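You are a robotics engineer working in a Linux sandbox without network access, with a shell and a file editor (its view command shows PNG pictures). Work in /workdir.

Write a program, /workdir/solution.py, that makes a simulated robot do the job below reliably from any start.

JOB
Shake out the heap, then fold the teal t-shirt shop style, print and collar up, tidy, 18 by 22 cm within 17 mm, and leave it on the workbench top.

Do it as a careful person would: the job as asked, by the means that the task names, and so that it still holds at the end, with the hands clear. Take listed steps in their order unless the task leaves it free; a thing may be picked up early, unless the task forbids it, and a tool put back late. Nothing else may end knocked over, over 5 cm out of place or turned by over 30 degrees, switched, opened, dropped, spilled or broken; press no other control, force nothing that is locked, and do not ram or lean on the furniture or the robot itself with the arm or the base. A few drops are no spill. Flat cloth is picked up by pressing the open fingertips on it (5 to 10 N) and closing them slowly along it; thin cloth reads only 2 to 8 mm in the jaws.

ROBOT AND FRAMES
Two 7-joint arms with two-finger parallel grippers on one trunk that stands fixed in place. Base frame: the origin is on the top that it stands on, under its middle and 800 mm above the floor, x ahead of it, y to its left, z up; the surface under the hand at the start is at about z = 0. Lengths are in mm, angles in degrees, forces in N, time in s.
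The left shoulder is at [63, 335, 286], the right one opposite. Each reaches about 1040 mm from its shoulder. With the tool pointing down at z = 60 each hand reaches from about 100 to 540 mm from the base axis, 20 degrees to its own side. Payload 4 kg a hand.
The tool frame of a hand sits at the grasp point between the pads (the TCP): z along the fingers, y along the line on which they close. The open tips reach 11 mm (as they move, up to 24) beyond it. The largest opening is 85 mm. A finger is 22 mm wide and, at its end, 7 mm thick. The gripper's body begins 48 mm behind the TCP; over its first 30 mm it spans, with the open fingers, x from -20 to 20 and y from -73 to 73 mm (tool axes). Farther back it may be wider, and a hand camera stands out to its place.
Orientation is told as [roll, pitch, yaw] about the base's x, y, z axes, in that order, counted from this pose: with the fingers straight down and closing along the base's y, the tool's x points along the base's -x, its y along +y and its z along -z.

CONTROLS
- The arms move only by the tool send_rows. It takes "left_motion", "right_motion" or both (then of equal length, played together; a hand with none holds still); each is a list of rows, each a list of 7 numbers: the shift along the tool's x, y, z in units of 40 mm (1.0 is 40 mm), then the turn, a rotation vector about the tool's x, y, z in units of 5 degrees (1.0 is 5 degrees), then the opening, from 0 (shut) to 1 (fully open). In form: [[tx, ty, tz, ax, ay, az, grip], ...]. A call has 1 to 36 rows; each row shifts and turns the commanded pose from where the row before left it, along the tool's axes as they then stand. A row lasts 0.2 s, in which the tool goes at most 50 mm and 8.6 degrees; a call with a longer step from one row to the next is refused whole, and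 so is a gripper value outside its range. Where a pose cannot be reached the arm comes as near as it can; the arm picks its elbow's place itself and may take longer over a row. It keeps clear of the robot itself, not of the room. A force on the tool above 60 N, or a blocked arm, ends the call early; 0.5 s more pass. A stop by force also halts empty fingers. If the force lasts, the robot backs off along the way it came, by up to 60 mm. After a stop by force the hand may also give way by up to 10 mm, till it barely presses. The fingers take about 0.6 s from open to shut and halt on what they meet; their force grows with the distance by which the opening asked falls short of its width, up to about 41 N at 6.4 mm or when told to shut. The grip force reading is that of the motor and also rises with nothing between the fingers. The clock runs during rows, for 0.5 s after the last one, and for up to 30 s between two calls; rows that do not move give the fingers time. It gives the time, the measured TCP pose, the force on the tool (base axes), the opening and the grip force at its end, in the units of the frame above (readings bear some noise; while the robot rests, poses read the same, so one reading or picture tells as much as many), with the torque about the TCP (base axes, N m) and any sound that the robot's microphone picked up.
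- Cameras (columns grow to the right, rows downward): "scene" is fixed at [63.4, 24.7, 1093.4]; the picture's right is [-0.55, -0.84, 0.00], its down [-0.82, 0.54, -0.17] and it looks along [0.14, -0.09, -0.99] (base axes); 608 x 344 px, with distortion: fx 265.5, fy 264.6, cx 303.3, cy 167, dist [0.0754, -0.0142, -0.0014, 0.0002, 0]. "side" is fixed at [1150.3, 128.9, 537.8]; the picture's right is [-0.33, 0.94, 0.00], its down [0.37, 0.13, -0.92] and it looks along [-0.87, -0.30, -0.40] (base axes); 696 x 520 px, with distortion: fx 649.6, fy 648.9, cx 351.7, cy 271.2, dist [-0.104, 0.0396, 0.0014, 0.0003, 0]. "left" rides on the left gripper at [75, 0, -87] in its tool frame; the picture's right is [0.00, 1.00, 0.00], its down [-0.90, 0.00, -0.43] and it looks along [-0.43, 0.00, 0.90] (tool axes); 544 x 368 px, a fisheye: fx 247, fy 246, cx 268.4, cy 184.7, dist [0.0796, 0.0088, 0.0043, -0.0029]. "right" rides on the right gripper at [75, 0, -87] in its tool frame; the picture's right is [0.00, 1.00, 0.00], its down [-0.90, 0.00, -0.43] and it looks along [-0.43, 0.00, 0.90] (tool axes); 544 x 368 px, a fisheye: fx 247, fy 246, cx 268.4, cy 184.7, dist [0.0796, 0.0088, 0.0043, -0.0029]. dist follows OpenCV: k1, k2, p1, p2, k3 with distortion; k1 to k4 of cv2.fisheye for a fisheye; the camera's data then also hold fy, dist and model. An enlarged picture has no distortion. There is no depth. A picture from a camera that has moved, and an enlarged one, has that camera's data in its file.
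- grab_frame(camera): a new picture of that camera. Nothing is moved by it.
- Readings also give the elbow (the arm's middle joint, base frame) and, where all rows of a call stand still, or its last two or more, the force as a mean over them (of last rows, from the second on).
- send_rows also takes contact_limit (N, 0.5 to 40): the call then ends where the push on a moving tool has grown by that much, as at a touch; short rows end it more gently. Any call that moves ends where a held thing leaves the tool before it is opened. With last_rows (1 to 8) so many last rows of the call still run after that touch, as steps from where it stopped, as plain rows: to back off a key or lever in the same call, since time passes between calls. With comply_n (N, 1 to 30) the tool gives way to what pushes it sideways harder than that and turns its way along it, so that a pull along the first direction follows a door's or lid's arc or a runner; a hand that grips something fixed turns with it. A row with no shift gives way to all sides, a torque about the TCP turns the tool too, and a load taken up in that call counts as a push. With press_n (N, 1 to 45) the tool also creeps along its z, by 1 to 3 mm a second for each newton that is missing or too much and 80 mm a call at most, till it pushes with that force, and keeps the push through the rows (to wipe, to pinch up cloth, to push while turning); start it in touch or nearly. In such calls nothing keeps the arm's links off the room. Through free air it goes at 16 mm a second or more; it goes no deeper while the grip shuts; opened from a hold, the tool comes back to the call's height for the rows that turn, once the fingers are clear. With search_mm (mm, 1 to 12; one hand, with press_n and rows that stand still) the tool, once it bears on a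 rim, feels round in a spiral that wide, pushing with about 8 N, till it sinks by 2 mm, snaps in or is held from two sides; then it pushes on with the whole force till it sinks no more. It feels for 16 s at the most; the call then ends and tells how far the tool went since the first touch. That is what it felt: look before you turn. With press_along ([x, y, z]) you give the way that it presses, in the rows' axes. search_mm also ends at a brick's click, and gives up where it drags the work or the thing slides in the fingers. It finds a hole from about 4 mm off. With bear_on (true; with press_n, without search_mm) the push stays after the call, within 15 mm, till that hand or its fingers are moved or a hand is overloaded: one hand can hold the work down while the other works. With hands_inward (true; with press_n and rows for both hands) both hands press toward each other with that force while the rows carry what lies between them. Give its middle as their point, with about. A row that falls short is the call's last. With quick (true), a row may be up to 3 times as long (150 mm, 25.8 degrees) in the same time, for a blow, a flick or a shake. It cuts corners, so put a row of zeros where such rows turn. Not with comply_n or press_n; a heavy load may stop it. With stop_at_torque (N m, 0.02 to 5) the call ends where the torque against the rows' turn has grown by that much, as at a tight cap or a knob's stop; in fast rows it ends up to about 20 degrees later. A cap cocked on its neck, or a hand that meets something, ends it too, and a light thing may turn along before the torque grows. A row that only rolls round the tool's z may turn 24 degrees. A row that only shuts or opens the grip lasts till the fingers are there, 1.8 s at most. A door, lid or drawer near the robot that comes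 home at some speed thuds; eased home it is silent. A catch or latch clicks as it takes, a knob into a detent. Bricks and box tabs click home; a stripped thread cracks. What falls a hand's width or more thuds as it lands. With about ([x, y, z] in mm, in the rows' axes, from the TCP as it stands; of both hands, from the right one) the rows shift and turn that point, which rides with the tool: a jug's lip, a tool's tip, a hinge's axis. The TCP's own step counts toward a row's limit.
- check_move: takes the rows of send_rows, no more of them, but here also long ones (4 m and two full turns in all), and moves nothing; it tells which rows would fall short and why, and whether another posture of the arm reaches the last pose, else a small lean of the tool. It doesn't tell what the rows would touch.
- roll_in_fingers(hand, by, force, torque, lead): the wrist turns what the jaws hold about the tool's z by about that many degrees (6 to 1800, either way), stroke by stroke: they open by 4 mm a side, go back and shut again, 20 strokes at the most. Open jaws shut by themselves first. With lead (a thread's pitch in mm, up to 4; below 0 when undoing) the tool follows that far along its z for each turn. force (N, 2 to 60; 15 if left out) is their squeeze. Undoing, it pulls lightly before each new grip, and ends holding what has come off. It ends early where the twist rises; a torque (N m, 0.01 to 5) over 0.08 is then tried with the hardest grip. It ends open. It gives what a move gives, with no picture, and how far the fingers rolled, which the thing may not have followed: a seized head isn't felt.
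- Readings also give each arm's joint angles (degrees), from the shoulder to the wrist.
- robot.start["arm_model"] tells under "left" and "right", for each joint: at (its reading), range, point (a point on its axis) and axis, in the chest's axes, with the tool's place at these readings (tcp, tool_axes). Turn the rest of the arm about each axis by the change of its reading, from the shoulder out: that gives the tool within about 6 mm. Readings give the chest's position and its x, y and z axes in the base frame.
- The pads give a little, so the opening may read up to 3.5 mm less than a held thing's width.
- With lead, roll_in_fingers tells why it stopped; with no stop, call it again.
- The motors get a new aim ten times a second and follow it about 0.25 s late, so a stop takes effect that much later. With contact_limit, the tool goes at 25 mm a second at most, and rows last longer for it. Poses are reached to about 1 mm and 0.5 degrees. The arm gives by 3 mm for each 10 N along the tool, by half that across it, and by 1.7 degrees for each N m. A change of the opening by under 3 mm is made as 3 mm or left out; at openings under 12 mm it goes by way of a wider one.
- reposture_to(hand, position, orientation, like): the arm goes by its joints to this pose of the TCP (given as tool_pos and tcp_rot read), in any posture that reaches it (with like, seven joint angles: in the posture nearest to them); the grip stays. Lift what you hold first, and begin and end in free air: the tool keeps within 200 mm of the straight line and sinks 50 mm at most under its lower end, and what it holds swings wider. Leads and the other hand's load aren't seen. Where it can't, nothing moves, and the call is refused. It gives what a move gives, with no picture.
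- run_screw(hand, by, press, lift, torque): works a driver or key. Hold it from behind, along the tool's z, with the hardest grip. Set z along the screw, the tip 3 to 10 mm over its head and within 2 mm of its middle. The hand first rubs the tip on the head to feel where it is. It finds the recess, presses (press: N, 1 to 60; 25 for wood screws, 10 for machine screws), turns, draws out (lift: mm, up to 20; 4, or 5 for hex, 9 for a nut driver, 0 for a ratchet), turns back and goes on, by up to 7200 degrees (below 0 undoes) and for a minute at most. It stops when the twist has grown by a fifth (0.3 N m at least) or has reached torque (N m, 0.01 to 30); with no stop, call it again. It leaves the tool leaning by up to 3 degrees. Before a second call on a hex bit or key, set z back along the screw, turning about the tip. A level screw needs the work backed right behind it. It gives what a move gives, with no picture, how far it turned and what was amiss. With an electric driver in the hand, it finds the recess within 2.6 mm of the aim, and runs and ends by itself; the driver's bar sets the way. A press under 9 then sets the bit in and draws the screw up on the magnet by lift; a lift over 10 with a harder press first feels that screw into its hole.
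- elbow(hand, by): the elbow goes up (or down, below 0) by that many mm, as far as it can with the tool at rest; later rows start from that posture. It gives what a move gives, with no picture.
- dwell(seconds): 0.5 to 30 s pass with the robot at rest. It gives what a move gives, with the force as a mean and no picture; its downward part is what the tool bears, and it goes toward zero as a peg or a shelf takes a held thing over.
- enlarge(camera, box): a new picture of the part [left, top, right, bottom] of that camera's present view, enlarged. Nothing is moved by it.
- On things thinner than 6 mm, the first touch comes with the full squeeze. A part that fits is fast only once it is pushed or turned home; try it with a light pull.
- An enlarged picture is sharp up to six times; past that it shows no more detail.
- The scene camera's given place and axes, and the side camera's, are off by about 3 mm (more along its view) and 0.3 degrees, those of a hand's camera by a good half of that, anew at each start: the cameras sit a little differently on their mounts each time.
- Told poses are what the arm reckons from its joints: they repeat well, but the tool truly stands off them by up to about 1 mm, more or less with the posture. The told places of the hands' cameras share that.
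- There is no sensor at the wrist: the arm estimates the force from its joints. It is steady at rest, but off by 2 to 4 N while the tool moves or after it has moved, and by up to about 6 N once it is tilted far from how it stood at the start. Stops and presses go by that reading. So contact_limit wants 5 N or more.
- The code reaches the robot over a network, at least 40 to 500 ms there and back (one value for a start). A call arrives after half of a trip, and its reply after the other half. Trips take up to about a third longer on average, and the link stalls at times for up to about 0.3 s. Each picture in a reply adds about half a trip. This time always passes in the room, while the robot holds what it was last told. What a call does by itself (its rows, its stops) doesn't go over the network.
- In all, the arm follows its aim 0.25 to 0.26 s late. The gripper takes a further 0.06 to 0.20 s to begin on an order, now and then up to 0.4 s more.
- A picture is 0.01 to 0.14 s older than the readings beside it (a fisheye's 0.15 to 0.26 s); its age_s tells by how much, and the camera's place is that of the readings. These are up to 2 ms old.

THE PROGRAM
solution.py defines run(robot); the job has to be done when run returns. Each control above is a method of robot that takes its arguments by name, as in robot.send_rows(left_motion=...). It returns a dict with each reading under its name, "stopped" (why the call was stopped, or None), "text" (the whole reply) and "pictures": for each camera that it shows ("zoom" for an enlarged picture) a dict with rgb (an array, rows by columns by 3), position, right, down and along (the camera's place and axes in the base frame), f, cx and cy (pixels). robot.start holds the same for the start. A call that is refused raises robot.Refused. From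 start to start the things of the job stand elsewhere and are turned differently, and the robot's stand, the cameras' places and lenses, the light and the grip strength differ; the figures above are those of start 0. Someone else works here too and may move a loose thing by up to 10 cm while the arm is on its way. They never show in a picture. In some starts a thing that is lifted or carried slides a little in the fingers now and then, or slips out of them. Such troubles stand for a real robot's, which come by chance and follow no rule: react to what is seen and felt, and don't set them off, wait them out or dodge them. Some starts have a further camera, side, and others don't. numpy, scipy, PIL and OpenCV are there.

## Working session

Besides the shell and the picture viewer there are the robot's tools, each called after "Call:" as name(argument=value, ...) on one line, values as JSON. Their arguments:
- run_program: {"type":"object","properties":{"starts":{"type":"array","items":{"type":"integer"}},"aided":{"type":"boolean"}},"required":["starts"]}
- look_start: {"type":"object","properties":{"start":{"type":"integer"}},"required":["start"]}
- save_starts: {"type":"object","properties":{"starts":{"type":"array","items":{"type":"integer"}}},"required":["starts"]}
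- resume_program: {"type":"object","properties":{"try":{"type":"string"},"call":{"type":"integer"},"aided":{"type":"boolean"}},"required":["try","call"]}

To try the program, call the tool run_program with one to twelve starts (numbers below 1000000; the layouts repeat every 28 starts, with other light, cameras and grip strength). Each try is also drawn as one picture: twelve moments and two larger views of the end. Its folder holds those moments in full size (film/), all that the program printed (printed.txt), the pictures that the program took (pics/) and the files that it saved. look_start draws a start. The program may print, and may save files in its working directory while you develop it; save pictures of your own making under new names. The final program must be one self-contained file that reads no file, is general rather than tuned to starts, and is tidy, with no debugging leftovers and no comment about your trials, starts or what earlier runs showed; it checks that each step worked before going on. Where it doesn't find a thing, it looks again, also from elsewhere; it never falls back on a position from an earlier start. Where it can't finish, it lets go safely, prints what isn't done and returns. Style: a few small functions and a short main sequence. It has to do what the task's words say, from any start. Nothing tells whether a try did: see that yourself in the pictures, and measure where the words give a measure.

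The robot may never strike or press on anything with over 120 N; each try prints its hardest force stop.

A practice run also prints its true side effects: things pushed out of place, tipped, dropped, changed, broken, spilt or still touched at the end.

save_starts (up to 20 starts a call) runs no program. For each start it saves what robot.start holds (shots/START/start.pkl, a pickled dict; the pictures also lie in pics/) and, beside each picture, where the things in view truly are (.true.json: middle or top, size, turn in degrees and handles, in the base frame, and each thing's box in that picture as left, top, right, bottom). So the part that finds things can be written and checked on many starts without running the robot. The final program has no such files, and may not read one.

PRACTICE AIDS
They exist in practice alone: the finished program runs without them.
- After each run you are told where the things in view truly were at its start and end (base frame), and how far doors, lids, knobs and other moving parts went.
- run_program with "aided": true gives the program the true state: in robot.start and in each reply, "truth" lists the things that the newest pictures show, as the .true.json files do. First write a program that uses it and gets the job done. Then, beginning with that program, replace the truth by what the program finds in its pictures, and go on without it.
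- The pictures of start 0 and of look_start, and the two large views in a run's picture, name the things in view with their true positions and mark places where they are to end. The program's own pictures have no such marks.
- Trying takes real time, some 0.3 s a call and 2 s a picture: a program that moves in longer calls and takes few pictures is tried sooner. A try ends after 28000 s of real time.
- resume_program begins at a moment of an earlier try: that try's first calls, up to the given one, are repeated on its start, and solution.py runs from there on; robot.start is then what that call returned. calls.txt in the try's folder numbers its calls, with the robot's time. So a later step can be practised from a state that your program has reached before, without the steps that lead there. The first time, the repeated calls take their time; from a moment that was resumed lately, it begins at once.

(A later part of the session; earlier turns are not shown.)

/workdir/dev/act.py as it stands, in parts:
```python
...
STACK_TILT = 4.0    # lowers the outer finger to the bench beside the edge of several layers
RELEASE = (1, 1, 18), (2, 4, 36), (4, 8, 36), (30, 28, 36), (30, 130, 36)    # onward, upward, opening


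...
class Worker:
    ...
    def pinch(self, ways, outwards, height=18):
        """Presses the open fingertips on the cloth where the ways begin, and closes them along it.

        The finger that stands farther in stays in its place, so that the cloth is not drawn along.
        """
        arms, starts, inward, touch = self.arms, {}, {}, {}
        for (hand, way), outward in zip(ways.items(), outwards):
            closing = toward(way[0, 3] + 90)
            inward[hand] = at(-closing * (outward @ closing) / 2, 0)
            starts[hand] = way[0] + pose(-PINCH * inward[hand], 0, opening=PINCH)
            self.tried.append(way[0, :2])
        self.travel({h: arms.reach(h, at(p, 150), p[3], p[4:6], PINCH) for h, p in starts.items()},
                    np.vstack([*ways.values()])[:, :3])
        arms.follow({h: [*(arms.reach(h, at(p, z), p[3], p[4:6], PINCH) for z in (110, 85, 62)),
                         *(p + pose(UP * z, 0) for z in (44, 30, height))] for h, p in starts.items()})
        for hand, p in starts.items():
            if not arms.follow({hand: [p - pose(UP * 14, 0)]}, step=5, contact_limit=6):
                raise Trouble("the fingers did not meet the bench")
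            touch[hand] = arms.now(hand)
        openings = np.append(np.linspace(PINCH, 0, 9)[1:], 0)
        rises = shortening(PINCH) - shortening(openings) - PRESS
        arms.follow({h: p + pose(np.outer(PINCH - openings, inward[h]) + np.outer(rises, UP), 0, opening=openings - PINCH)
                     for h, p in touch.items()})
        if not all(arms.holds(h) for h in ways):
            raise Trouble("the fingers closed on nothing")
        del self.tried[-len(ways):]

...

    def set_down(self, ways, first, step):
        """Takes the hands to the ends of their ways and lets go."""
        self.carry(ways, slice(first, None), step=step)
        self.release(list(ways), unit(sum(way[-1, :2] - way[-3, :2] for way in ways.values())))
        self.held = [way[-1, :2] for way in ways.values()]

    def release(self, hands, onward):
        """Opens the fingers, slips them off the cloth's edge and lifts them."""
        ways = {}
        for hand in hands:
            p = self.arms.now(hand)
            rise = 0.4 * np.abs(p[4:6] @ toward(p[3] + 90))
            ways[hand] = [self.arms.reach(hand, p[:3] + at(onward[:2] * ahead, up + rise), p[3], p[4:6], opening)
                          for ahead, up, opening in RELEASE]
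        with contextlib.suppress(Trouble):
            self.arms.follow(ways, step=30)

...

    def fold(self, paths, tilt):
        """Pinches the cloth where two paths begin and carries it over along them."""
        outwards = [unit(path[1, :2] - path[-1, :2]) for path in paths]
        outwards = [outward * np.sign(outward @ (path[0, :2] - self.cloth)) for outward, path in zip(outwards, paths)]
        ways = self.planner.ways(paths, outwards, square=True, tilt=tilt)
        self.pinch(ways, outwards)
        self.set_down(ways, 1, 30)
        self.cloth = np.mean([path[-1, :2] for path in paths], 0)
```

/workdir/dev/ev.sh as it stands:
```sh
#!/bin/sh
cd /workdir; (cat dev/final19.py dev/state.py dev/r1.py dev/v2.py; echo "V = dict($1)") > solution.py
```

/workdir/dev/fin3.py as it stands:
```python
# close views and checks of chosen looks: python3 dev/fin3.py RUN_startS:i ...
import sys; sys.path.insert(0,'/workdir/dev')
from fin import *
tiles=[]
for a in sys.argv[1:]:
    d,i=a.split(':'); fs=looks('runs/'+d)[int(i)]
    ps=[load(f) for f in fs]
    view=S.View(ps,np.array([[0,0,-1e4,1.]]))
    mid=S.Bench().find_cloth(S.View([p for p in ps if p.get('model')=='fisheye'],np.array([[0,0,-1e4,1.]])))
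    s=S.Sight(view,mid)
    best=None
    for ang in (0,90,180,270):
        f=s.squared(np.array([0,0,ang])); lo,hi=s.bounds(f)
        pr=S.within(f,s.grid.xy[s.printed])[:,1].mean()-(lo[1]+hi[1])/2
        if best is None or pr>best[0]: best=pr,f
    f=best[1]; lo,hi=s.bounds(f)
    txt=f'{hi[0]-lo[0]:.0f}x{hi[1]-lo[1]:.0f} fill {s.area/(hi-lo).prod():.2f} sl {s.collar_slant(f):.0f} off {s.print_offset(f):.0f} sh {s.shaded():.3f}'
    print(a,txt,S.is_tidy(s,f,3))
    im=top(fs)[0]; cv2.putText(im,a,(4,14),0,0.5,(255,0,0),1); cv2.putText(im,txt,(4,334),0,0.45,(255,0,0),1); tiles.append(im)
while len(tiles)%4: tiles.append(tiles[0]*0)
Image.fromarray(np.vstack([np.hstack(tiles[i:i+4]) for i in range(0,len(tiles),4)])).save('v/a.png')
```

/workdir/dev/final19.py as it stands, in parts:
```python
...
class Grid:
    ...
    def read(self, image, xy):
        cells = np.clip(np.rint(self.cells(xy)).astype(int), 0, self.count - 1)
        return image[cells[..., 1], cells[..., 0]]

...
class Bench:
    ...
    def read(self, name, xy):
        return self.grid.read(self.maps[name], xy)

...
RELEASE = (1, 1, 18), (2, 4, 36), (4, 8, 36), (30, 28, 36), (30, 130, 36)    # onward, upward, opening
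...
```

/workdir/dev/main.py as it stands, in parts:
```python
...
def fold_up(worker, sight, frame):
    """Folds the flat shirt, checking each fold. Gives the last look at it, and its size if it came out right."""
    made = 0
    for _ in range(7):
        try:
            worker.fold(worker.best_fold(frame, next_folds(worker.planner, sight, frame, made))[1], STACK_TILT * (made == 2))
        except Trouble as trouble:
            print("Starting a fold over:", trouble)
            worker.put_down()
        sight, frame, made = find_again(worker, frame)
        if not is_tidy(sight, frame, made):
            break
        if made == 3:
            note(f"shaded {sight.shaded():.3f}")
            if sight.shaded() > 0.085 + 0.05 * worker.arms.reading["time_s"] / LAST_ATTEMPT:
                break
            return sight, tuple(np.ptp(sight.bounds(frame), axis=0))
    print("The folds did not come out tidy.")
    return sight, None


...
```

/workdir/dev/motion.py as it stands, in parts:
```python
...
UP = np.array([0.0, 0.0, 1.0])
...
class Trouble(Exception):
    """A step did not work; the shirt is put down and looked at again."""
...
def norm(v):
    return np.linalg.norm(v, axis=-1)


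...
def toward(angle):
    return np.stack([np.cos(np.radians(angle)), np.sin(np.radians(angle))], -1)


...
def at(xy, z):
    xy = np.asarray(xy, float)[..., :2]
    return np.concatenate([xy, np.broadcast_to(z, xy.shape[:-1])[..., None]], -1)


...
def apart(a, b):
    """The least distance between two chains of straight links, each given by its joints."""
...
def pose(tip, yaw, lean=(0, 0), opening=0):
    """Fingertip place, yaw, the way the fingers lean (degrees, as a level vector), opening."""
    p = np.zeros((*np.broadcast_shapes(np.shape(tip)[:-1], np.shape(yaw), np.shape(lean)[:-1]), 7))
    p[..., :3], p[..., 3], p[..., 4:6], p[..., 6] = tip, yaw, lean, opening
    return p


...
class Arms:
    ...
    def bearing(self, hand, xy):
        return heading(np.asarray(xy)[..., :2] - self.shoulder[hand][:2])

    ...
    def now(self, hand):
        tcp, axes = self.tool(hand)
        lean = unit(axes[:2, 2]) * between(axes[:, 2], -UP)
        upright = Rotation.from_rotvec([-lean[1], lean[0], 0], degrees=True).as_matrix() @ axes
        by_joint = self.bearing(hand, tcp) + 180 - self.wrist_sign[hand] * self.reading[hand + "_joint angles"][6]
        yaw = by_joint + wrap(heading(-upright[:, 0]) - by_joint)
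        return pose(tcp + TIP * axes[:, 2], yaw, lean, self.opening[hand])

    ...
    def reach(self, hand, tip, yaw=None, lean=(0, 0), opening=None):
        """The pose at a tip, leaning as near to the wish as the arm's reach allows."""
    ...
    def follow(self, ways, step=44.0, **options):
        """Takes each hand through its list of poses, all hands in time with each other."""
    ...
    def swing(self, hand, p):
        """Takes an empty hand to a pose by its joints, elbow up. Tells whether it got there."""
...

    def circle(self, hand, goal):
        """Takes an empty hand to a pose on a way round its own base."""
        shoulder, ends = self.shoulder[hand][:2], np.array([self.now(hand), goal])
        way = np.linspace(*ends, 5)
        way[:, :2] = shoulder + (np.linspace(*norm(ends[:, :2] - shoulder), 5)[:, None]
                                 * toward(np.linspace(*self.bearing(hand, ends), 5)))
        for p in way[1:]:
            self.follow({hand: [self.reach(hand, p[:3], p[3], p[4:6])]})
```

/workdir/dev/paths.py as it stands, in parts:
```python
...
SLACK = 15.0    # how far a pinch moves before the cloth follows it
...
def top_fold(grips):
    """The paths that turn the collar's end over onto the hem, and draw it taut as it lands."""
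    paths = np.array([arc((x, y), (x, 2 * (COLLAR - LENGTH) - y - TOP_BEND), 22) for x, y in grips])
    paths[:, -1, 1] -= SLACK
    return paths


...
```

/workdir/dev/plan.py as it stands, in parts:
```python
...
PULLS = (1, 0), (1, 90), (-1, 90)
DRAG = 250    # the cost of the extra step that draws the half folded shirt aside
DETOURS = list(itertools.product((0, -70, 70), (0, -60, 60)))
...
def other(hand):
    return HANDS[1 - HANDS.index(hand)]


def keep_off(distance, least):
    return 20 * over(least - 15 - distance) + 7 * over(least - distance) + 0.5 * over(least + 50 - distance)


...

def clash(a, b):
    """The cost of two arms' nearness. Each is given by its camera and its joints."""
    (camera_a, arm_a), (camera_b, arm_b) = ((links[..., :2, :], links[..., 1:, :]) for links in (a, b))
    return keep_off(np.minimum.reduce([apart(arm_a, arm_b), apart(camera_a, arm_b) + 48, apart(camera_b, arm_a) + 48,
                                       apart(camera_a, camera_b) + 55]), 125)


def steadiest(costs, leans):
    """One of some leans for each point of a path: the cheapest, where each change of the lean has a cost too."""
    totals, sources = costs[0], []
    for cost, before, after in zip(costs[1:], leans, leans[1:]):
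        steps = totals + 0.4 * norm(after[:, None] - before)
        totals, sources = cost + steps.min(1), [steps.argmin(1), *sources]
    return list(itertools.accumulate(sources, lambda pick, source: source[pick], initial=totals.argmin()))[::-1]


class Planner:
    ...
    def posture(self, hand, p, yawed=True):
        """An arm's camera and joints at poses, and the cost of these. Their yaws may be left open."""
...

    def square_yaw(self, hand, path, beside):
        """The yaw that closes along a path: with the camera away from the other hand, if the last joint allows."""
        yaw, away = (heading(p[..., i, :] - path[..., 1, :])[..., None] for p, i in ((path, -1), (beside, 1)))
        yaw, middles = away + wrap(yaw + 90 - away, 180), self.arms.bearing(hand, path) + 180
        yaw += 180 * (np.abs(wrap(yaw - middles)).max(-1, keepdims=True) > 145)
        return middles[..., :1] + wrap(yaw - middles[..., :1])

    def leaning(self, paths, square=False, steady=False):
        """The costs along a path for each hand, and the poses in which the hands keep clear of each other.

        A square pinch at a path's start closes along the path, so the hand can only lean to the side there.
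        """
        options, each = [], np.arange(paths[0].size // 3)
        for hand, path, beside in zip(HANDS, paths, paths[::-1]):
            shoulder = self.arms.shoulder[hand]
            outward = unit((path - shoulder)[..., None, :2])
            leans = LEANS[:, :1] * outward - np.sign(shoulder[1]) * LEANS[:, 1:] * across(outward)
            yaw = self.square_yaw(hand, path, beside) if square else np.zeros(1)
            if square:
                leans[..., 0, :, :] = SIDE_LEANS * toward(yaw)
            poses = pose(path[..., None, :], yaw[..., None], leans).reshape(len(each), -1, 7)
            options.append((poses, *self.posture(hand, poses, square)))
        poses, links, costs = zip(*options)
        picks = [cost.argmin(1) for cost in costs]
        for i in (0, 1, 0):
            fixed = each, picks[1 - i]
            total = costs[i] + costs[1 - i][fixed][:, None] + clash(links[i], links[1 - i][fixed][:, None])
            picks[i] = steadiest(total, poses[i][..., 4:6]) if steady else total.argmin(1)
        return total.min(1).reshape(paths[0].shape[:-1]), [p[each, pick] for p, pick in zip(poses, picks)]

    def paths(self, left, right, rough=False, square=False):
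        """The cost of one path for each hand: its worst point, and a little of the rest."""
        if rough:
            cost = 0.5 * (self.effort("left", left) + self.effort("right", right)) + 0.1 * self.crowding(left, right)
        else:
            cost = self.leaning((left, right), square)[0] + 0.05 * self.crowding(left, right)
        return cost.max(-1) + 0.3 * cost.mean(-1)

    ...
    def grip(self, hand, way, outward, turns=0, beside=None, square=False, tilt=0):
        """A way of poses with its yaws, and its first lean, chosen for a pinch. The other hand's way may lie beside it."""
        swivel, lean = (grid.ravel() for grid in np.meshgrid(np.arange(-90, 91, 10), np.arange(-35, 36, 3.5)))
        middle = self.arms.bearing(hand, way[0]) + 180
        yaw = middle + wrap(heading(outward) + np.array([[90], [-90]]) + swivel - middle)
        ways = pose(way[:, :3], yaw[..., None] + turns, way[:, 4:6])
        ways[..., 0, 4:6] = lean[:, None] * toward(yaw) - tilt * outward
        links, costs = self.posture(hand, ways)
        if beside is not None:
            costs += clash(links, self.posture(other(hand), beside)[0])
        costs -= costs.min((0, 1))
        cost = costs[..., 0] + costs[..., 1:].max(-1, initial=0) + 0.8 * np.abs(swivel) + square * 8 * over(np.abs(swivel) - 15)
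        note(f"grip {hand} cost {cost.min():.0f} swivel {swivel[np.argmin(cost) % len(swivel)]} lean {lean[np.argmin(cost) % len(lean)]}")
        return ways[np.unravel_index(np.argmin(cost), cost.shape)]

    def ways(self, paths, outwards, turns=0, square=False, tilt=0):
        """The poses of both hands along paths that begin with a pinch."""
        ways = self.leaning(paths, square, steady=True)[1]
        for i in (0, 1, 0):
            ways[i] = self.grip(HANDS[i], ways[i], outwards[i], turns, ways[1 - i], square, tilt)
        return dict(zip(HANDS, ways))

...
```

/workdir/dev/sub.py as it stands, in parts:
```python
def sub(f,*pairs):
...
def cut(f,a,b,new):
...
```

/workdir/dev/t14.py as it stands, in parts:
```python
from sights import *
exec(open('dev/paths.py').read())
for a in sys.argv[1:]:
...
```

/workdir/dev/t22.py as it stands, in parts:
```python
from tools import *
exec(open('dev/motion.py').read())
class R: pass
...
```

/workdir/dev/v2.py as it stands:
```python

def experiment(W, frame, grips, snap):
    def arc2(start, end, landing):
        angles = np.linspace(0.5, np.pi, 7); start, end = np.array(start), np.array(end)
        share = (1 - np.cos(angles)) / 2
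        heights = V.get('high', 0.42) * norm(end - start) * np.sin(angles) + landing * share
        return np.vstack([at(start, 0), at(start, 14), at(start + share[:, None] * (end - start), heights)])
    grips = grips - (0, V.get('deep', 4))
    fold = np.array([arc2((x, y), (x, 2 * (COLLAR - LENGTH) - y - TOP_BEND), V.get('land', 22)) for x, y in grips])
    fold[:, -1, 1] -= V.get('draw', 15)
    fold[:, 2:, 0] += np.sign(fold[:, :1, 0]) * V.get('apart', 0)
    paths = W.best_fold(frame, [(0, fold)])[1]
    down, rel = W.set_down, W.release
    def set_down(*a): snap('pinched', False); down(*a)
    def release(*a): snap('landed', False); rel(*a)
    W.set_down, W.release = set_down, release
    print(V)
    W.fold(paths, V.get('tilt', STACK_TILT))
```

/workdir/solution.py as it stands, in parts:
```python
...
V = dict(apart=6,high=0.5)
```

View /workdir/v/a.png

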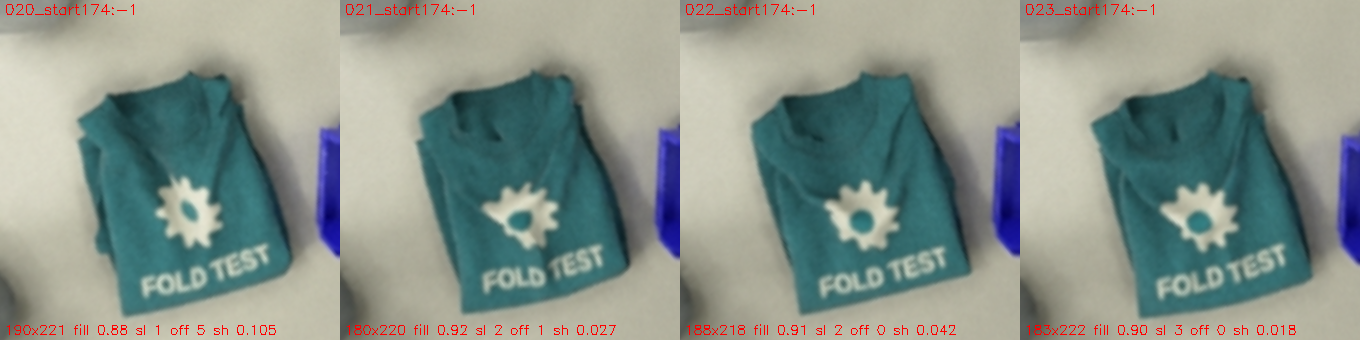

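```bash
cd /workdir && python3 - <<'EOF'
s=open('dev/v2.py').read()
s=s.replace("    print(V)\n","    print(V)\n    global RELEASE\n    RELEASE = V.get('rel', RELEASE)\n")
open('dev/v2.py','w').write(s)
EOF
sh dev/ev.sh "draw=0"
```

```text
(no output)
```

Call:
resume_program(try="019_start174", call=107)

```text
start 174: the program ran to its end; ended at 379 s after 15 calls; force stops 0; side effects: none; picture: runs/024_start174/film.png
truly, at the start (base frame, mm): workbench top top [275.0, 240.0, 0.0], turned -90.0 degrees; teal t-shirt middle [77.0, 850.0, 32.0], its own corners (two of the hem, then the upper outer ends) [[-2.0, 856.0, 1.0], [71.0, 854.0, 1.0], [112.0, 745.0, 1.0], [34.0, 934.0, 1.0]], the middle of its top edge [157.0, 815.0, 5.0], 21% lying open; parts bin middle [432.0, 139.0, 38.0], turned -92.0 degrees; vise handle middle [564.0, 164.0, 47.0], turned to 0.0 degrees (shut 0.0, open 360.0); vise release button middle [515.0, 277.0, 48.0], slid to -0.0 (shut 0.0, open 6.0); long bolt middle [555.0, 374.0, 89.0], turned -90.0 degrees; vise jaw middle [564.0, 346.0, 33.0], slid to 61.6 (shut 0.0, open 97.0); test block middle [563.0, 391.0, 43.0], turned -90.0 degrees; sash bolt middle [673.0, 894.0, 236.0], slid to -0.0 (shut 0.0, open 22.0); short bolt middle [390.0, 942.0, 70.0], turned -82.0 degrees; sash lever middle [669.0, 920.0, 117.0], turned to -0.0 degrees (shut 0.0, open 80.0); test block middle [395.0, 960.0, 34.0], turned -82.0 degrees; test block middle [245.0, 940.0, 34.0], turned -102.0 degrees
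truly, at the end (base frame, mm): workbench top top [275.0, 240.0, 0.0], turned -90.0 degrees; teal t-shirt middle [229.0, 113.0, 16.0], its own corners (two of the hem, then the upper outer ends) [[167.0, 185.0, 8.0], [221.0, 183.0, 19.0], [289.0, 139.0, 22.0], [158.0, 86.0, 10.0]], the middle of its top edge [206.0, 188.0, 35.0], 25% lying open; long bolt middle [555.0, 374.0, 89.0], turned -90.0 degrees; vise release button middle [515.0, 277.0, 48.0], slid to -0.0 (shut 0.0, open 6.0); parts bin middle [432.0, 139.0, 38.0], turned -92.0 degrees; test block middle [563.0, 391.0, 43.0], turned -90.0 degrees; vise jaw middle [564.0, 346.0, 33.0], slid to 61.6 (shut 0.0, open 97.0); vise handle middle [564.0, 164.0, 47.0], turned to 0.0 degrees (shut 0.0, open 360.0)
truly, parts that move: vise handle turns from 0 (shut) to 360 (open) degrees: 0 at the start, 0 to 0 on the way, 0 at the end; vise release button slides from 0 (shut) to 6 (open) mm: -0 at the start, -0 to -0 on the way, -0 at the end; vise jaw slides from 0 (shut) to 97 (open) mm: 61.6 at the start, 61.6 to 61.6 on the way, 61.6 at the end; sash bolt slides from 0 (shut) to 22 (open) mm: -0 at the start, -0 to -0 on the way, -0 at the end; sash lever turns from 0 (shut) to 80 (open) degrees: -0 at the start, -0 to -0 on the way, -0 at the end; silver housing bushing slides from 0 (shut) to 12 (open) mm: 0 at the start, 0 to 0 on the way, 0 at the end
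{'draw': 0}
pinched t 350.9 l [-66. -26.] z8 w6.5 g7 F[-1. -2.  6.] r [ 68. -36.] z5 w5.5 g8 F[ 1. -2.  6.]
landed t 357.3 l [ -66. -409.] z22 w3.6 g32 F[-1. -1.  2.] r [  68. -399.] z20 w4.8 g5 F[-1.  1.  0.]
result [181. 200.] fill 0.93 slant 4 shaded 0.079 False
```

```bash
cd /workdir && sh dev/ev.sh "draw=0,apart=5,high=0.48,rel=((1,1,18),(2,3,36),(4,5,36),(28,4,36),(48,8,36),(54,28,36),(54,130,36))"
```

```text
(no output)
```

Call:
resume_program(try="019_start174", call=107)

```text
start 174: the program ran to its end; ended at 378 s after 15 calls; force stops 0; side effects: none; picture: runs/025_start174/film.png
truly, at the start (base frame, mm): workbench top top [275.0, 240.0, 0.0], turned -90.0 degrees; teal t-shirt middle [77.0, 850.0, 32.0], its own corners (two of the hem, then the upper outer ends) [[-2.0, 856.0, 1.0], [71.0, 854.0, 1.0], [112.0, 745.0, 1.0], [34.0, 934.0, 1.0]], the middle of its top edge [157.0, 815.0, 5.0], 21% lying open; parts bin middle [432.0, 139.0, 38.0], turned -92.0 degrees; vise handle middle [564.0, 164.0, 47.0], turned to 0.0 degrees (shut 0.0, open 360.0); vise release button middle [515.0, 277.0, 48.0], slid to -0.0 (shut 0.0, open 6.0); long bolt middle [555.0, 374.0, 89.0], turned -90.0 degrees; vise jaw middle [564.0, 346.0, 33.0], slid to 61.6 (shut 0.0, open 97.0); test block middle [563.0, 391.0, 43.0], turned -90.0 degrees; sash bolt middle [673.0, 894.0, 236.0], slid to -0.0 (shut 0.0, open 22.0); short bolt middle [390.0, 942.0, 70.0], turned -82.0 degrees; sash lever middle [669.0, 920.0, 117.0], turned to -0.0 degrees (shut 0.0, open 80.0); test block middle [395.0, 960.0, 34.0], turned -82.0 degrees; test block middle [245.0, 940.0, 34.0], turned -102.0 degrees
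truly, at the end (base frame, mm): workbench top top [275.0, 240.0, 0.0], turned -90.0 degrees; teal t-shirt middle [225.0, 121.0, 16.0], its own corners (two of the hem, then the upper outer ends) [[167.0, 186.0, 9.0], [217.0, 181.0, 16.0], [270.0, 160.0, 19.0], [149.0, 133.0, 12.0]], the middle of its top edge [190.0, 228.0, 2.0], 26% lying open; long bolt middle [555.0, 374.0, 89.0], turned -90.0 degrees; vise release button middle [515.0, 277.0, 48.0], slid to -0.0 (shut 0.0, open 6.0); parts bin middle [432.0, 139.0, 38.0], turned -92.0 degrees; test block middle [563.0, 391.0, 43.0], turned -90.0 degrees; vise jaw middle [564.0, 346.0, 33.0], slid to 61.6 (shut 0.0, open 97.0); vise handle middle [564.0, 164.0, 47.0], turned to 0.0 degrees (shut 0.0, open 360.0)
truly, parts that move: vise handle turns from 0 (shut) to 360 (open) degrees: 0 at the start, 0 to 0 on the way, 0 at the end; vise release button slides from 0 (shut) to 6 (open) mm: -0 at the start, -0 to -0 on the way, -0 at the end; vise jaw slides from 0 (shut) to 97 (open) mm: 61.6 at the start, 61.6 to 61.6 on the way, 61.6 at the end; sash bolt slides from 0 (shut) to 22 (open) mm: -0 at the start, -0 to -0 on the way, -0 at the end; sash lever turns from 0 (shut) to 80 (open) degrees: -0 at the start, -0 to -0 on the way, -0 at the end; silver housing bushing slides from 0 (shut) to 12 (open) mm: 0 at the start, 0 to 0 on the way, 0 at the end
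{'draw': 0, 'apart': 5, 'high': 0.48, 'rel': ((1, 1, 18), (2, 3, 36), (4, 5, 36), (28, 4, 36), (48, 8, 36), (54, 28, 36), (54, 130, 36))}
pinched t 350.8 l [-65. -26.] z8 w5.5 g6 F[-1. -3.  6.] r [ 69. -36.] z5 w6.5 g5 F[ 1. -2.  5.]
landed t 356.7 l [ -71. -408.] z22 w3.1 g32 F[-3.  1.  2.] r [  73. -401.] z23 w3.6 g32 F[ 0.  1. -0.]
result [180. 220.] fill 0.92 slant 2 shaded 0.033 True
```

```bash
cd /workdir && sh dev/ev.sh "apart=5,high=0.48,rel=((1,1,18),(2,3,36),(4,5,36),(28,4,36),(48,8,36),(54,28,36),(54,130,36))"
```

```text
(no output)
```

Call:
resume_program(try="019_start174", call=107)

```text
start 174: the program ran to its end; ended at 378 s after 15 calls; force stops 0; side effects: none; picture: runs/026_start174/film.png
truly, at the start (base frame, mm): workbench top top [275.0, 240.0, 0.0], turned -90.0 degrees; teal t-shirt middle [77.0, 850.0, 32.0], its own corners (two of the hem, then the upper outer ends) [[-2.0, 856.0, 1.0], [71.0, 854.0, 1.0], [112.0, 745.0, 1.0], [34.0, 934.0, 1.0]], the middle of its top edge [157.0, 815.0, 5.0], 21% lying open; parts bin middle [432.0, 139.0, 38.0], turned -92.0 degrees; vise handle middle [564.0, 164.0, 47.0], turned to 0.0 degrees (shut 0.0, open 360.0); vise release button middle [515.0, 277.0, 48.0], slid to -0.0 (shut 0.0, open 6.0); long bolt middle [555.0, 374.0, 89.0], turned -90.0 degrees; vise jaw middle [564.0, 346.0, 33.0], slid to 61.6 (shut 0.0, open 97.0); test block middle [563.0, 391.0, 43.0], turned -90.0 degrees; sash bolt middle [673.0, 894.0, 236.0], slid to -0.0 (shut 0.0, open 22.0); short bolt middle [390.0, 942.0, 70.0], turned -82.0 degrees; sash lever middle [669.0, 920.0, 117.0], turned to -0.0 degrees (shut 0.0, open 80.0); test block middle [395.0, 960.0, 34.0],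 turned -82.0 degrees; test block middle [245.0, 940.0, 34.0], turned -102.0 degrees
truly, at the end (base frame, mm): workbench top top [275.0, 240.0, 0.0], turned -90.0 degrees; teal t-shirt middle [223.0, 124.0, 16.0], its own corners (two of the hem, then the upper outer ends) [[167.0, 186.0, 8.0], [215.0, 183.0, 16.0], [284.0, 163.0, 17.0], [142.0, 107.0, 10.0]], the middle of its top edge [182.0, 236.0, 2.0], 27% lying open; long bolt middle [555.0, 374.0, 89.0], turned -90.0 degrees; vise release button middle [515.0, 277.0, 48.0], slid to -0.0 (shut 0.0, open 6.0); parts bin middle [432.0, 139.0, 38.0], turned -92.0 degrees; test block middle [563.0, 391.0, 43.0], turned -90.0 degrees; vise jaw middle [564.0, 346.0, 33.0], slid to 61.6 (shut 0.0, open 97.0); vise handle middle [564.0, 164.0, 47.0], turned to 0.0 degrees (shut 0.0, open 360.0)
truly, parts that move: vise handle turns from 0 (shut) to 360 (open) degrees: 0 at the start, 0 to 0 on the way, 0 at the end; vise release button slides from 0 (shut) to 6 (open) mm: -0 at the start, -0 to -0 on the way, -0 at the end; vise jaw slides from 0 (shut) to 97 (open) mm: 61.6 at the start, 61.6 to 61.6 on the way, 61.6 at the end; sash bolt slides from 0 (shut) to 22 (open) mm: -0 at the start, -0 to -0 on the way, -0 at the end; sash lever turns from 0 (shut) to 80 (open) degrees: -0 at the start, -0 to -0 on the way, -0 at the end; silver housing bushing slides from 0 (shut) to 12 (open) mm: 0 at the start, 0 to 0 on the way, 0 at the end
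{'apart': 5, 'high': 0.48, 'rel': ((1, 1, 18), (2, 3, 36), (4, 5, 36), (28, 4, 36), (48, 8, 36), (54, 28, 36), (54, 130, 36))}
pinched t 350.8 l [-66. -25.] z9 w6.0 g6 F[-1. -2.  8.] r [ 68. -35.] z5 w6.0 g5 F[-0. -2.  6.]
landed t 357.4 l [ -70. -423.] z23 w3.6 g32 F[-1. -1.  2.] r [  75. -416.] z23 w3.6 g32 F[ 0. -1.  1.]
result [180. 227.] fill 0.91 slant 4 shaded 0.047 True
```

```bash
cd /workdir; rm -f v/a.png; python3 dev/fin3.py 024_start174:-1 025_start174:-1 026_start174:-1 019_start174:9
```

```text
024_start174:-1 181x200 fill 0.93 sl 3 off 1 sh 0.079 False
025_start174:-1 180x220 fill 0.91 sl 2 off 1 sh 0.033 True
026_start174:-1 181x227 fill 0.91 sl 4 off 0 sh 0.047 True
019_start174:9 180x207 fill 0.92 sl 2 off 0 sh 0.077 False
```

View /workdir/v/a.png

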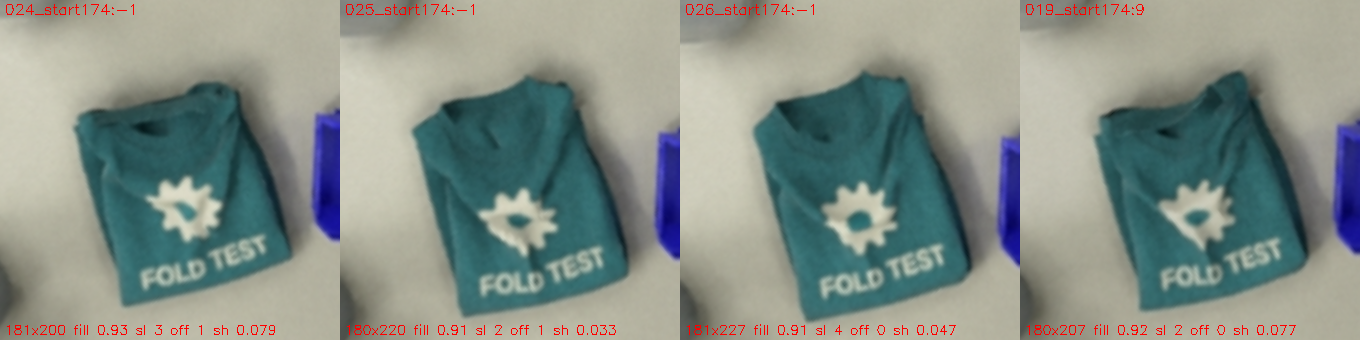

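```bash
cd /workdir; sh dev/ev.sh "draw=0,apart=5,rel=((1,1,18),(2,3,36),(4,5,36),(28,4,36),(48,8,36),(54,28,36),(54,130,36))"
```

```text
(no output)
```

Call:
resume_program(try="019_start174", call=107)

```text
start 174: the program ran to its end; ended at 378 s after 15 calls; force stops 0; side effects: none; picture: runs/027_start174/film.png
truly, at the start (base frame, mm): workbench top top [275.0, 240.0, 0.0], turned -90.0 degrees; teal t-shirt middle [77.0, 850.0, 32.0], its own corners (two of the hem, then the upper outer ends) [[-2.0, 856.0, 1.0], [71.0, 854.0, 1.0], [112.0, 745.0, 1.0], [34.0, 934.0, 1.0]], the middle of its top edge [157.0, 815.0, 5.0], 21% lying open; parts bin middle [432.0, 139.0, 38.0], turned -92.0 degrees; vise handle middle [564.0, 164.0, 47.0], turned to 0.0 degrees (shut 0.0, open 360.0); vise release button middle [515.0, 277.0, 48.0], slid to -0.0 (shut 0.0, open 6.0); long bolt middle [555.0, 374.0, 89.0], turned -90.0 degrees; vise jaw middle [564.0, 346.0, 33.0], slid to 61.6 (shut 0.0, open 97.0); test block middle [563.0, 391.0, 43.0], turned -90.0 degrees; sash bolt middle [673.0, 894.0, 236.0], slid to -0.0 (shut 0.0, open 22.0); short bolt middle [390.0, 942.0, 70.0], turned -82.0 degrees; sash lever middle [669.0, 920.0, 117.0], turned to -0.0 degrees (shut 0.0, open 80.0); test block middle [395.0, 960.0, 34.0], turned -82.0 degrees; test block middle [245.0, 940.0, 34.0], turned -102.0 degrees
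truly, at the end (base frame, mm): workbench top top [275.0, 240.0, 0.0], turned -90.0 degrees; teal t-shirt middle [227.0, 116.0, 15.0], its own corners (two of the hem, then the upper outer ends) [[168.0, 185.0, 8.0], [218.0, 185.0, 17.0], [302.0, 143.0, 20.0], [154.0, 106.0, 9.0]], the middle of its top edge [199.0, 226.0, 2.0], 26% lying open; long bolt middle [555.0, 374.0, 89.0], turned -90.0 degrees; vise release button middle [515.0, 277.0, 48.0], slid to -0.0 (shut 0.0, open 6.0); parts bin middle [432.0, 139.0, 38.0], turned -92.0 degrees; test block middle [563.0, 391.0, 43.0], turned -90.0 degrees; vise jaw middle [564.0, 346.0, 33.0], slid to 61.6 (shut 0.0, open 97.0); vise handle middle [564.0, 164.0, 47.0], turned to 0.0 degrees (shut 0.0, open 360.0)
truly, parts that move: vise handle turns from 0 (shut) to 360 (open) degrees: 0 at the start, 0 to 0 on the way, 0 at the end; vise release button slides from 0 (shut) to 6 (open) mm: -0 at the start, -0 to -0 on the way, -0 at the end; vise jaw slides from 0 (shut) to 97 (open) mm: 61.6 at the start, 61.6 to 61.6 on the way, 61.6 at the end; sash bolt slides from 0 (shut) to 22 (open) mm: -0 at the start, -0 to -0 on the way, -0 at the end; sash lever turns from 0 (shut) to 80 (open) degrees: -0 at the start, -0 to -0 on the way, -0 at the end; silver housing bushing slides from 0 (shut) to 12 (open) mm: 0 at the start, 0 to 0 on the way, 0 at the end
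{'draw': 0, 'apart': 5, 'rel': ((1, 1, 18), (2, 3, 36), (4, 5, 36), (28, 4, 36), (48, 8, 36), (54, 28, 36), (54, 130, 36))}
pinched t 350.8 l [-65. -26.] z8 w5.5 g6 F[-2. -2.  6.] r [ 69. -36.] z5 w6.0 g6 F[ 0. -1.  6.]
landed t 356.6 l [ -71. -409.] z22 w3.1 g32 F[-3.  0.  1.] r [  74. -400.] z22 w3.6 g32 F[ 1.  1. -0.]
result [181. 225.] fill 0.90 slant 8 shaded 0.092 True
```

```bash
cd /workdir && sh dev/ev.sh "draw=-8,apart=5,rel=((1,1,18),(2,3,36),(4,5,36),(28,4,36),(48,8,36),(54,28,36),(54,130,36))"
```

```text
(no output)
```

Call:
resume_program(try="019_start174", call=107)

```text
start 174: the program ran to its end; ended at 380 s after 15 calls; force stops 0; side effects: none; picture: runs/028_start174/film.png
truly, at the start (base frame, mm): workbench top top [275.0, 240.0, 0.0], turned -90.0 degrees; teal t-shirt middle [77.0, 850.0, 32.0], its own corners (two of the hem, then the upper outer ends) [[-2.0, 856.0, 1.0], [71.0, 854.0, 1.0], [112.0, 745.0, 1.0], [34.0, 934.0, 1.0]], the middle of its top edge [157.0, 815.0, 5.0], 21% lying open; parts bin middle [432.0, 139.0, 38.0], turned -92.0 degrees; vise handle middle [564.0, 164.0, 47.0], turned to 0.0 degrees (shut 0.0, open 360.0); vise release button middle [515.0, 277.0, 48.0], slid to -0.0 (shut 0.0, open 6.0); long bolt middle [555.0, 374.0, 89.0], turned -90.0 degrees; vise jaw middle [564.0, 346.0, 33.0], slid to 61.6 (shut 0.0, open 97.0); test block middle [563.0, 391.0, 43.0], turned -90.0 degrees; sash bolt middle [673.0, 894.0, 236.0], slid to -0.0 (shut 0.0, open 22.0); short bolt middle [390.0, 942.0, 70.0], turned -82.0 degrees; sash lever middle [669.0, 920.0, 117.0], turned to -0.0 degrees (shut 0.0, open 80.0); test block middle [395.0, 960.0, 34.0], turned -82.0 degrees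; test block middle [245.0, 940.0, 34.0], turned -102.0 degrees
truly, at the end (base frame, mm): workbench top top [275.0, 240.0, 0.0], turned -90.0 degrees; teal t-shirt middle [225.0, 114.0, 16.0], its own corners (two of the hem, then the upper outer ends) [[168.0, 185.0, 8.0], [213.0, 181.0, 18.0], [289.0, 144.0, 18.0], [157.0, 104.0, 9.0]], the middle of its top edge [192.0, 219.0, 2.0], 25% lying open; long bolt middle [555.0, 374.0, 89.0], turned -90.0 degrees; vise release button middle [515.0, 277.0, 48.0], slid to -0.0 (shut 0.0, open 6.0); parts bin middle [432.0, 139.0, 38.0], turned -92.0 degrees; test block middle [563.0, 391.0, 43.0], turned -90.0 degrees; vise jaw middle [564.0, 346.0, 33.0], slid to 61.6 (shut 0.0, open 97.0); vise handle middle [564.0, 164.0, 47.0], turned to 0.0 degrees (shut 0.0, open 360.0)
truly, parts that move: vise handle turns from 0 (shut) to 360 (open) degrees: 0 at the start, 0 to 0 on the way, 0 at the end; vise release button slides from 0 (shut) to 6 (open) mm: -0 at the start, -0 to -0 on the way, -0 at the end; vise jaw slides from 0 (shut) to 97 (open) mm: 61.6 at the start, 61.6 to 61.6 on the way, 61.6 at the end; sash bolt slides from 0 (shut) to 22 (open) mm: -0 at the start, -0 to -0 on the way, -0 at the end; sash lever turns from 0 (shut) to 80 (open) degrees: -0 at the start, -0 to -0 on the way, -0 at the end; silver housing bushing slides from 0 (shut) to 12 (open) mm: 0 at the start, 0 to 0 on the way, 0 at the end
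{'draw': -8, 'apart': 5, 'rel': ((1, 1, 18), (2, 3, 36), (4, 5, 36), (28, 4, 36), (48, 8, 36), (54, 28, 36), (54, 130, 36))}
pinched t 351.6 l [-67. -25.] z8 w5.3 g5 F[-1. -2.  6.] r [ 69. -36.] z5 w6.5 g6 F[ 2. -2.  4.]
landed t 358.3 l [ -71. -401.] z22 w2.9 g32 F[-1. -0.  2.] r [  76. -392.] z22 w3.6 g32 F[ 0.  2. -0.]
result [182. 211.] fill 0.91 slant 1 shaded 0.037 True
```

```bash
cd /workdir; cat dev/sub.py; sed -n 10,40p dev/act.py; awk '$4=="grab_frame" && p!="grab_frame"{n++; print n, $1, $2} {p=$4}' runs/019_start171/calls.txt
```

```text
def sub(f,*pairs):
    f='/workdir/dev/'+f; s=open(f).read()
    for a,b in zip(pairs[::2],pairs[1::2]):
        assert a in s,(f,a); s=s.replace(a,b)
    open(f,'w').write(s)
def cut(f,a,b,new):
    f='/workdir/dev/'+f; s=open(f).read(); i=s.index(a); j=s.index(b,i) if b else len(s); open(f,'w').write(s[:i]+new+s[j:])
def shortening(opening):
    """How far the fingertips draw back as they open."""
    return 13.3 * (opening / OPEN) ** 2.8


class Worker:
    def __init__(self, robot):
        self.robot, self.arms, self.bench = robot, Arms(robot), Bench()
        self.planner = Planner(self.arms, self.bench)
        self.cloth = None    # where the shirt lies
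        self.held = []    # where it was last let go
        self.tried = []    # where steps have failed

    def travel(self, goals, busy=None):
        """Takes empty hands to their goals. A hand without one is parked clear of the other's places."""
        arms, planner = self.arms, self.planner
        busy = np.array([p[:3] for p in goals.values()]) if busy is None else busy
        goals = {h: goals[h] if h in goals else planner.parking(h, busy) for h in HANDS}
        first, second = sorted(HANDS, key=lambda h: planner.crowding(
            *(goals[h][:3] if each == h else arms.now(each)[:3] for each in HANDS)))
        if not arms.swing(first, goals[first]):
            arms.swing(second, planner.parking(second, np.linspace(arms.now(first), goals[first], 5)[:, :3]))
            if not arms.swing(first, goals[first]):
                arms.circle(first, goals[first])
        if not arms.swing(second, goals[second]):
            arms.circle(second, goals[second])

    def view_of(self, target, turn=0):
        goals = self.planner.viewpoints(target, turn)
        self.travel(goals)
        self.arms.follow({h: [p] for h, p in goals.items()})
1 4 18.5
2 10 30.1
3 26 86.1
4 45 138.0
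5 64 194.5
6 78 248.7
7 92 297.1
8 108 345.4
```

```bash
cd /workdir && cat > /tmp/e.py <<'EOF'
import sys; sys.path.insert(0,'/workdir/dev')
from sub import *
# --- guarded fallback
cut('motion.py','    def circle(self, hand, goal):',None,'''    def circle(self, hand, goal):
        """The poses on a way round a hand's own base to a goal."""
        shoulder, ends = self.shoulder[hand][:2], np.array([self.now(hand), goal])
        way = np.linspace(*ends, 13)
        way[:, :2] = shoulder + (np.linspace(*norm(ends[:, :2] - shoulder), len(way))[:, None]
                                 * toward(np.linspace(*self.bearing(hand, ends), len(way))))
        return np.array([self.reach(hand, p[:3], p[3], p[4:6]) for p in way[1:]])
''')
cut('plan.py','def clash(a, b):','def steadiest','''def clearance(a, b):
    """How far two arms are from each other, as between their axes. Each is given by its camera and its joints."""
    (camera_a, arm_a), (camera_b, arm_b) = ((links[..., :2, :], links[..., 1:, :]) for links in (a, b))
    return np.minimum.reduce([apart(arm_a, arm_b), apart(camera_a, arm_b) + 48, apart(camera_b, arm_a) + 48,
                              apart(camera_a, camera_b) + 55])


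''')
sub('plan.py','clash(links[i], links[1 - i][fixed][:, None])','keep_off(clearance(links[i], links[1 - i][fixed][:, None]), ARM_GAP)',
 'DRAG = 250 ','ARM_GAP, HOVER = 125, 150.0    # the wanted distance between the arms, and the height that a pinch begins at\nDRAG = 250 ',
 '''    def square_yaw(self''','''    def clearance(self, hand, poses, beside):
        """How far an arm at some poses is from the other one at its own."""
        return clearance(self.posture(hand, poses)[0], self.posture(other(hand), beside)[0])

    def square_yaw(self''',
 '''        links, costs = self.posture(hand, ways)
        if beside is not None:
            costs += clash(links, self.posture(other(hand), beside)[0])
''','''        costs = self.posture(hand, ways)[1]
        if beside is not None:
            gaps, raised = self.clearance(hand, ways, beside), pose(HOVER * UP, 0)
            gaps[..., 0] = np.minimum(gaps[..., 0], self.clearance(hand, ways[..., 0, :] + raised, beside[0] + raised))
            costs += keep_off(gaps, ARM_GAP)
''')
sub('act.py','''                arms.circle(first, goals[first])
        if not arms.swing(second, goals[second]):
            arms.circle(second, goals[second])
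''','''                self.creep(first, goals[first])
        if not arms.swing(second, goals[second]):
            self.creep(second, goals[second])

    def creep(self, hand, goal):
        """Takes an empty hand slowly to a pose by rows, if that way is clear of the other arm. A touch ends it."""
        way = self.arms.circle(hand, goal)
        clear = self.planner.clearance(hand, way, self.arms.now(other(hand))).min() > ARM_GAP - 25
        if not clear or self.arms.follow({hand: way}, contact_limit=15):
            raise Trouble("an arm's way is blocked")
''','at(p, 150)','at(p, HOVER)',
 '''RELEASE = (1, 1, 18), (2, 4, 36), (4, 8, 36), (30, 28, 36), (30, 130, 36)    # onward, upward, opening
''','''
# Ways to let go, as steps of (onward, upward, opening): off the cloth's edge, or with a stroke that lays the edge flat.
RELEASE = (1, 1, 18), (2, 4, 36), (4, 8, 36), (30, 28, 36), (30, 130, 36)
STROKE = (1, 1, 18), (2, 3, 36), (4, 5, 36), (28, 4, 36), (48, 8, 36), (54, 28, 36), (54, 130, 36)
''','def set_down(self, ways, first, step):','def set_down(self, ways, first, step, leaving=RELEASE):',
 "for way in ways.values())))\n        self.held","for way in ways.values())), leaving)\n        self.held",
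 'def release(self, hands, onward):','def release(self, hands, onward, leaving):',
 '''            rise = 0.4 * np.abs(p[4:6] @ toward(p[3] + 90))
            ways[hand] = [self.arms.reach(hand, p[:3] + at(onward[:2] * ahead, up + rise), p[3], p[4:6], opening)
                          for ahead, up, opening in RELEASE]
''','''            rise, room = 0.4 * np.abs(p[4:6] @ toward(p[3] + 90)), max(self.bench.read("free", p) - 35, 30)
            ways[hand] = [self.arms.reach(hand, p[:3] + at(onward[:2] * min(ahead, room), up + rise), p[3], p[4:6], opening)
                          for ahead, up, opening in leaving]
''','''    def fold(self, paths, tilt):
        """Pinches the cloth where two paths begin and carries it over along them."""''','''    def fold(self, paths, stack):
        """Pinches the cloth, or a stack of its layers, where two paths begin and carries it over along them."""''',
 'square=True, tilt=tilt)','square=True, tilt=STACK_TILT * stack)','self.set_down(ways, 1, 30)','self.set_down(ways, 1, 30, STROKE if stack else RELEASE)')
sub('main.py','STACK_TILT * (made == 2))','made == 2)')
sub('paths.py','''    """The paths that turn the collar's end over onto the hem, and draw it taut as it lands."""''','''    """The paths that turn the collar's end over onto the hem, drawn taut between the hands and as it lands."""''',
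 '    paths[:, -1, 1] -= SLACK\n','    paths[:, 2:, 0] += 5 * np.sign(paths[:, :1, 0])\n    paths[:, -1, 1] -= 7\n')
EOF
python3 /tmp/e.py && grep -n "clash" dev/*.py | grep -v "^dev/t\|mock\|old" ; sed -n 108,142p dev/main.py
```

```text
dev/final19.py:738:def clash(a, b):
dev/final19.py:846:            total = costs[i] + costs[1 - i][fixed][:, None] + clash(links[i], links[1 - i][fixed][:, None])
dev/final19.py:973:            costs += clash(links, self.posture(other(hand), beside)[0])
    return folds


def fold_up(worker, sight, frame):
    """Folds the flat shirt, checking each fold. Gives the last look at it, and its size if it came out right."""
    made = 0
    for _ in range(7):
        try:
            worker.fold(worker.best_fold(frame, next_folds(worker.planner, sight, frame, made))[1], made == 2)
        except Trouble as trouble:
            print("Starting a fold over:", trouble)
            worker.put_down()
        sight, frame, made = find_again(worker, frame)
        if not is_tidy(sight, frame, made):
            break
        if made == 3:
            note(f"shaded {sight.shaded():.3f}")
            if sight.shaded() > 0.085 + 0.05 * worker.arms.reading["time_s"] / LAST_ATTEMPT:
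                break
            return sight, tuple(np.ptp(sight.bounds(frame), axis=0))
    print("The folds did not come out tidy.")
    return sight, None


def run(robot):
    robot = instrument(robot)
    worker = Worker(robot)
    try:
        sight, size = worker.survey(), None
        while size is None and worker.arms.reading["time_s"] < LAST_ATTEMPT:
            sight, size = fold_up(worker, *flatten(worker, sight))
        print("Folded to %.0f by %.0f mm." % size if size else "Not done: the folds did not come out tidy.")
    except (Trouble, Unfinished) as trouble:
        print("Not done:", trouble)
        worker.put_down()
```

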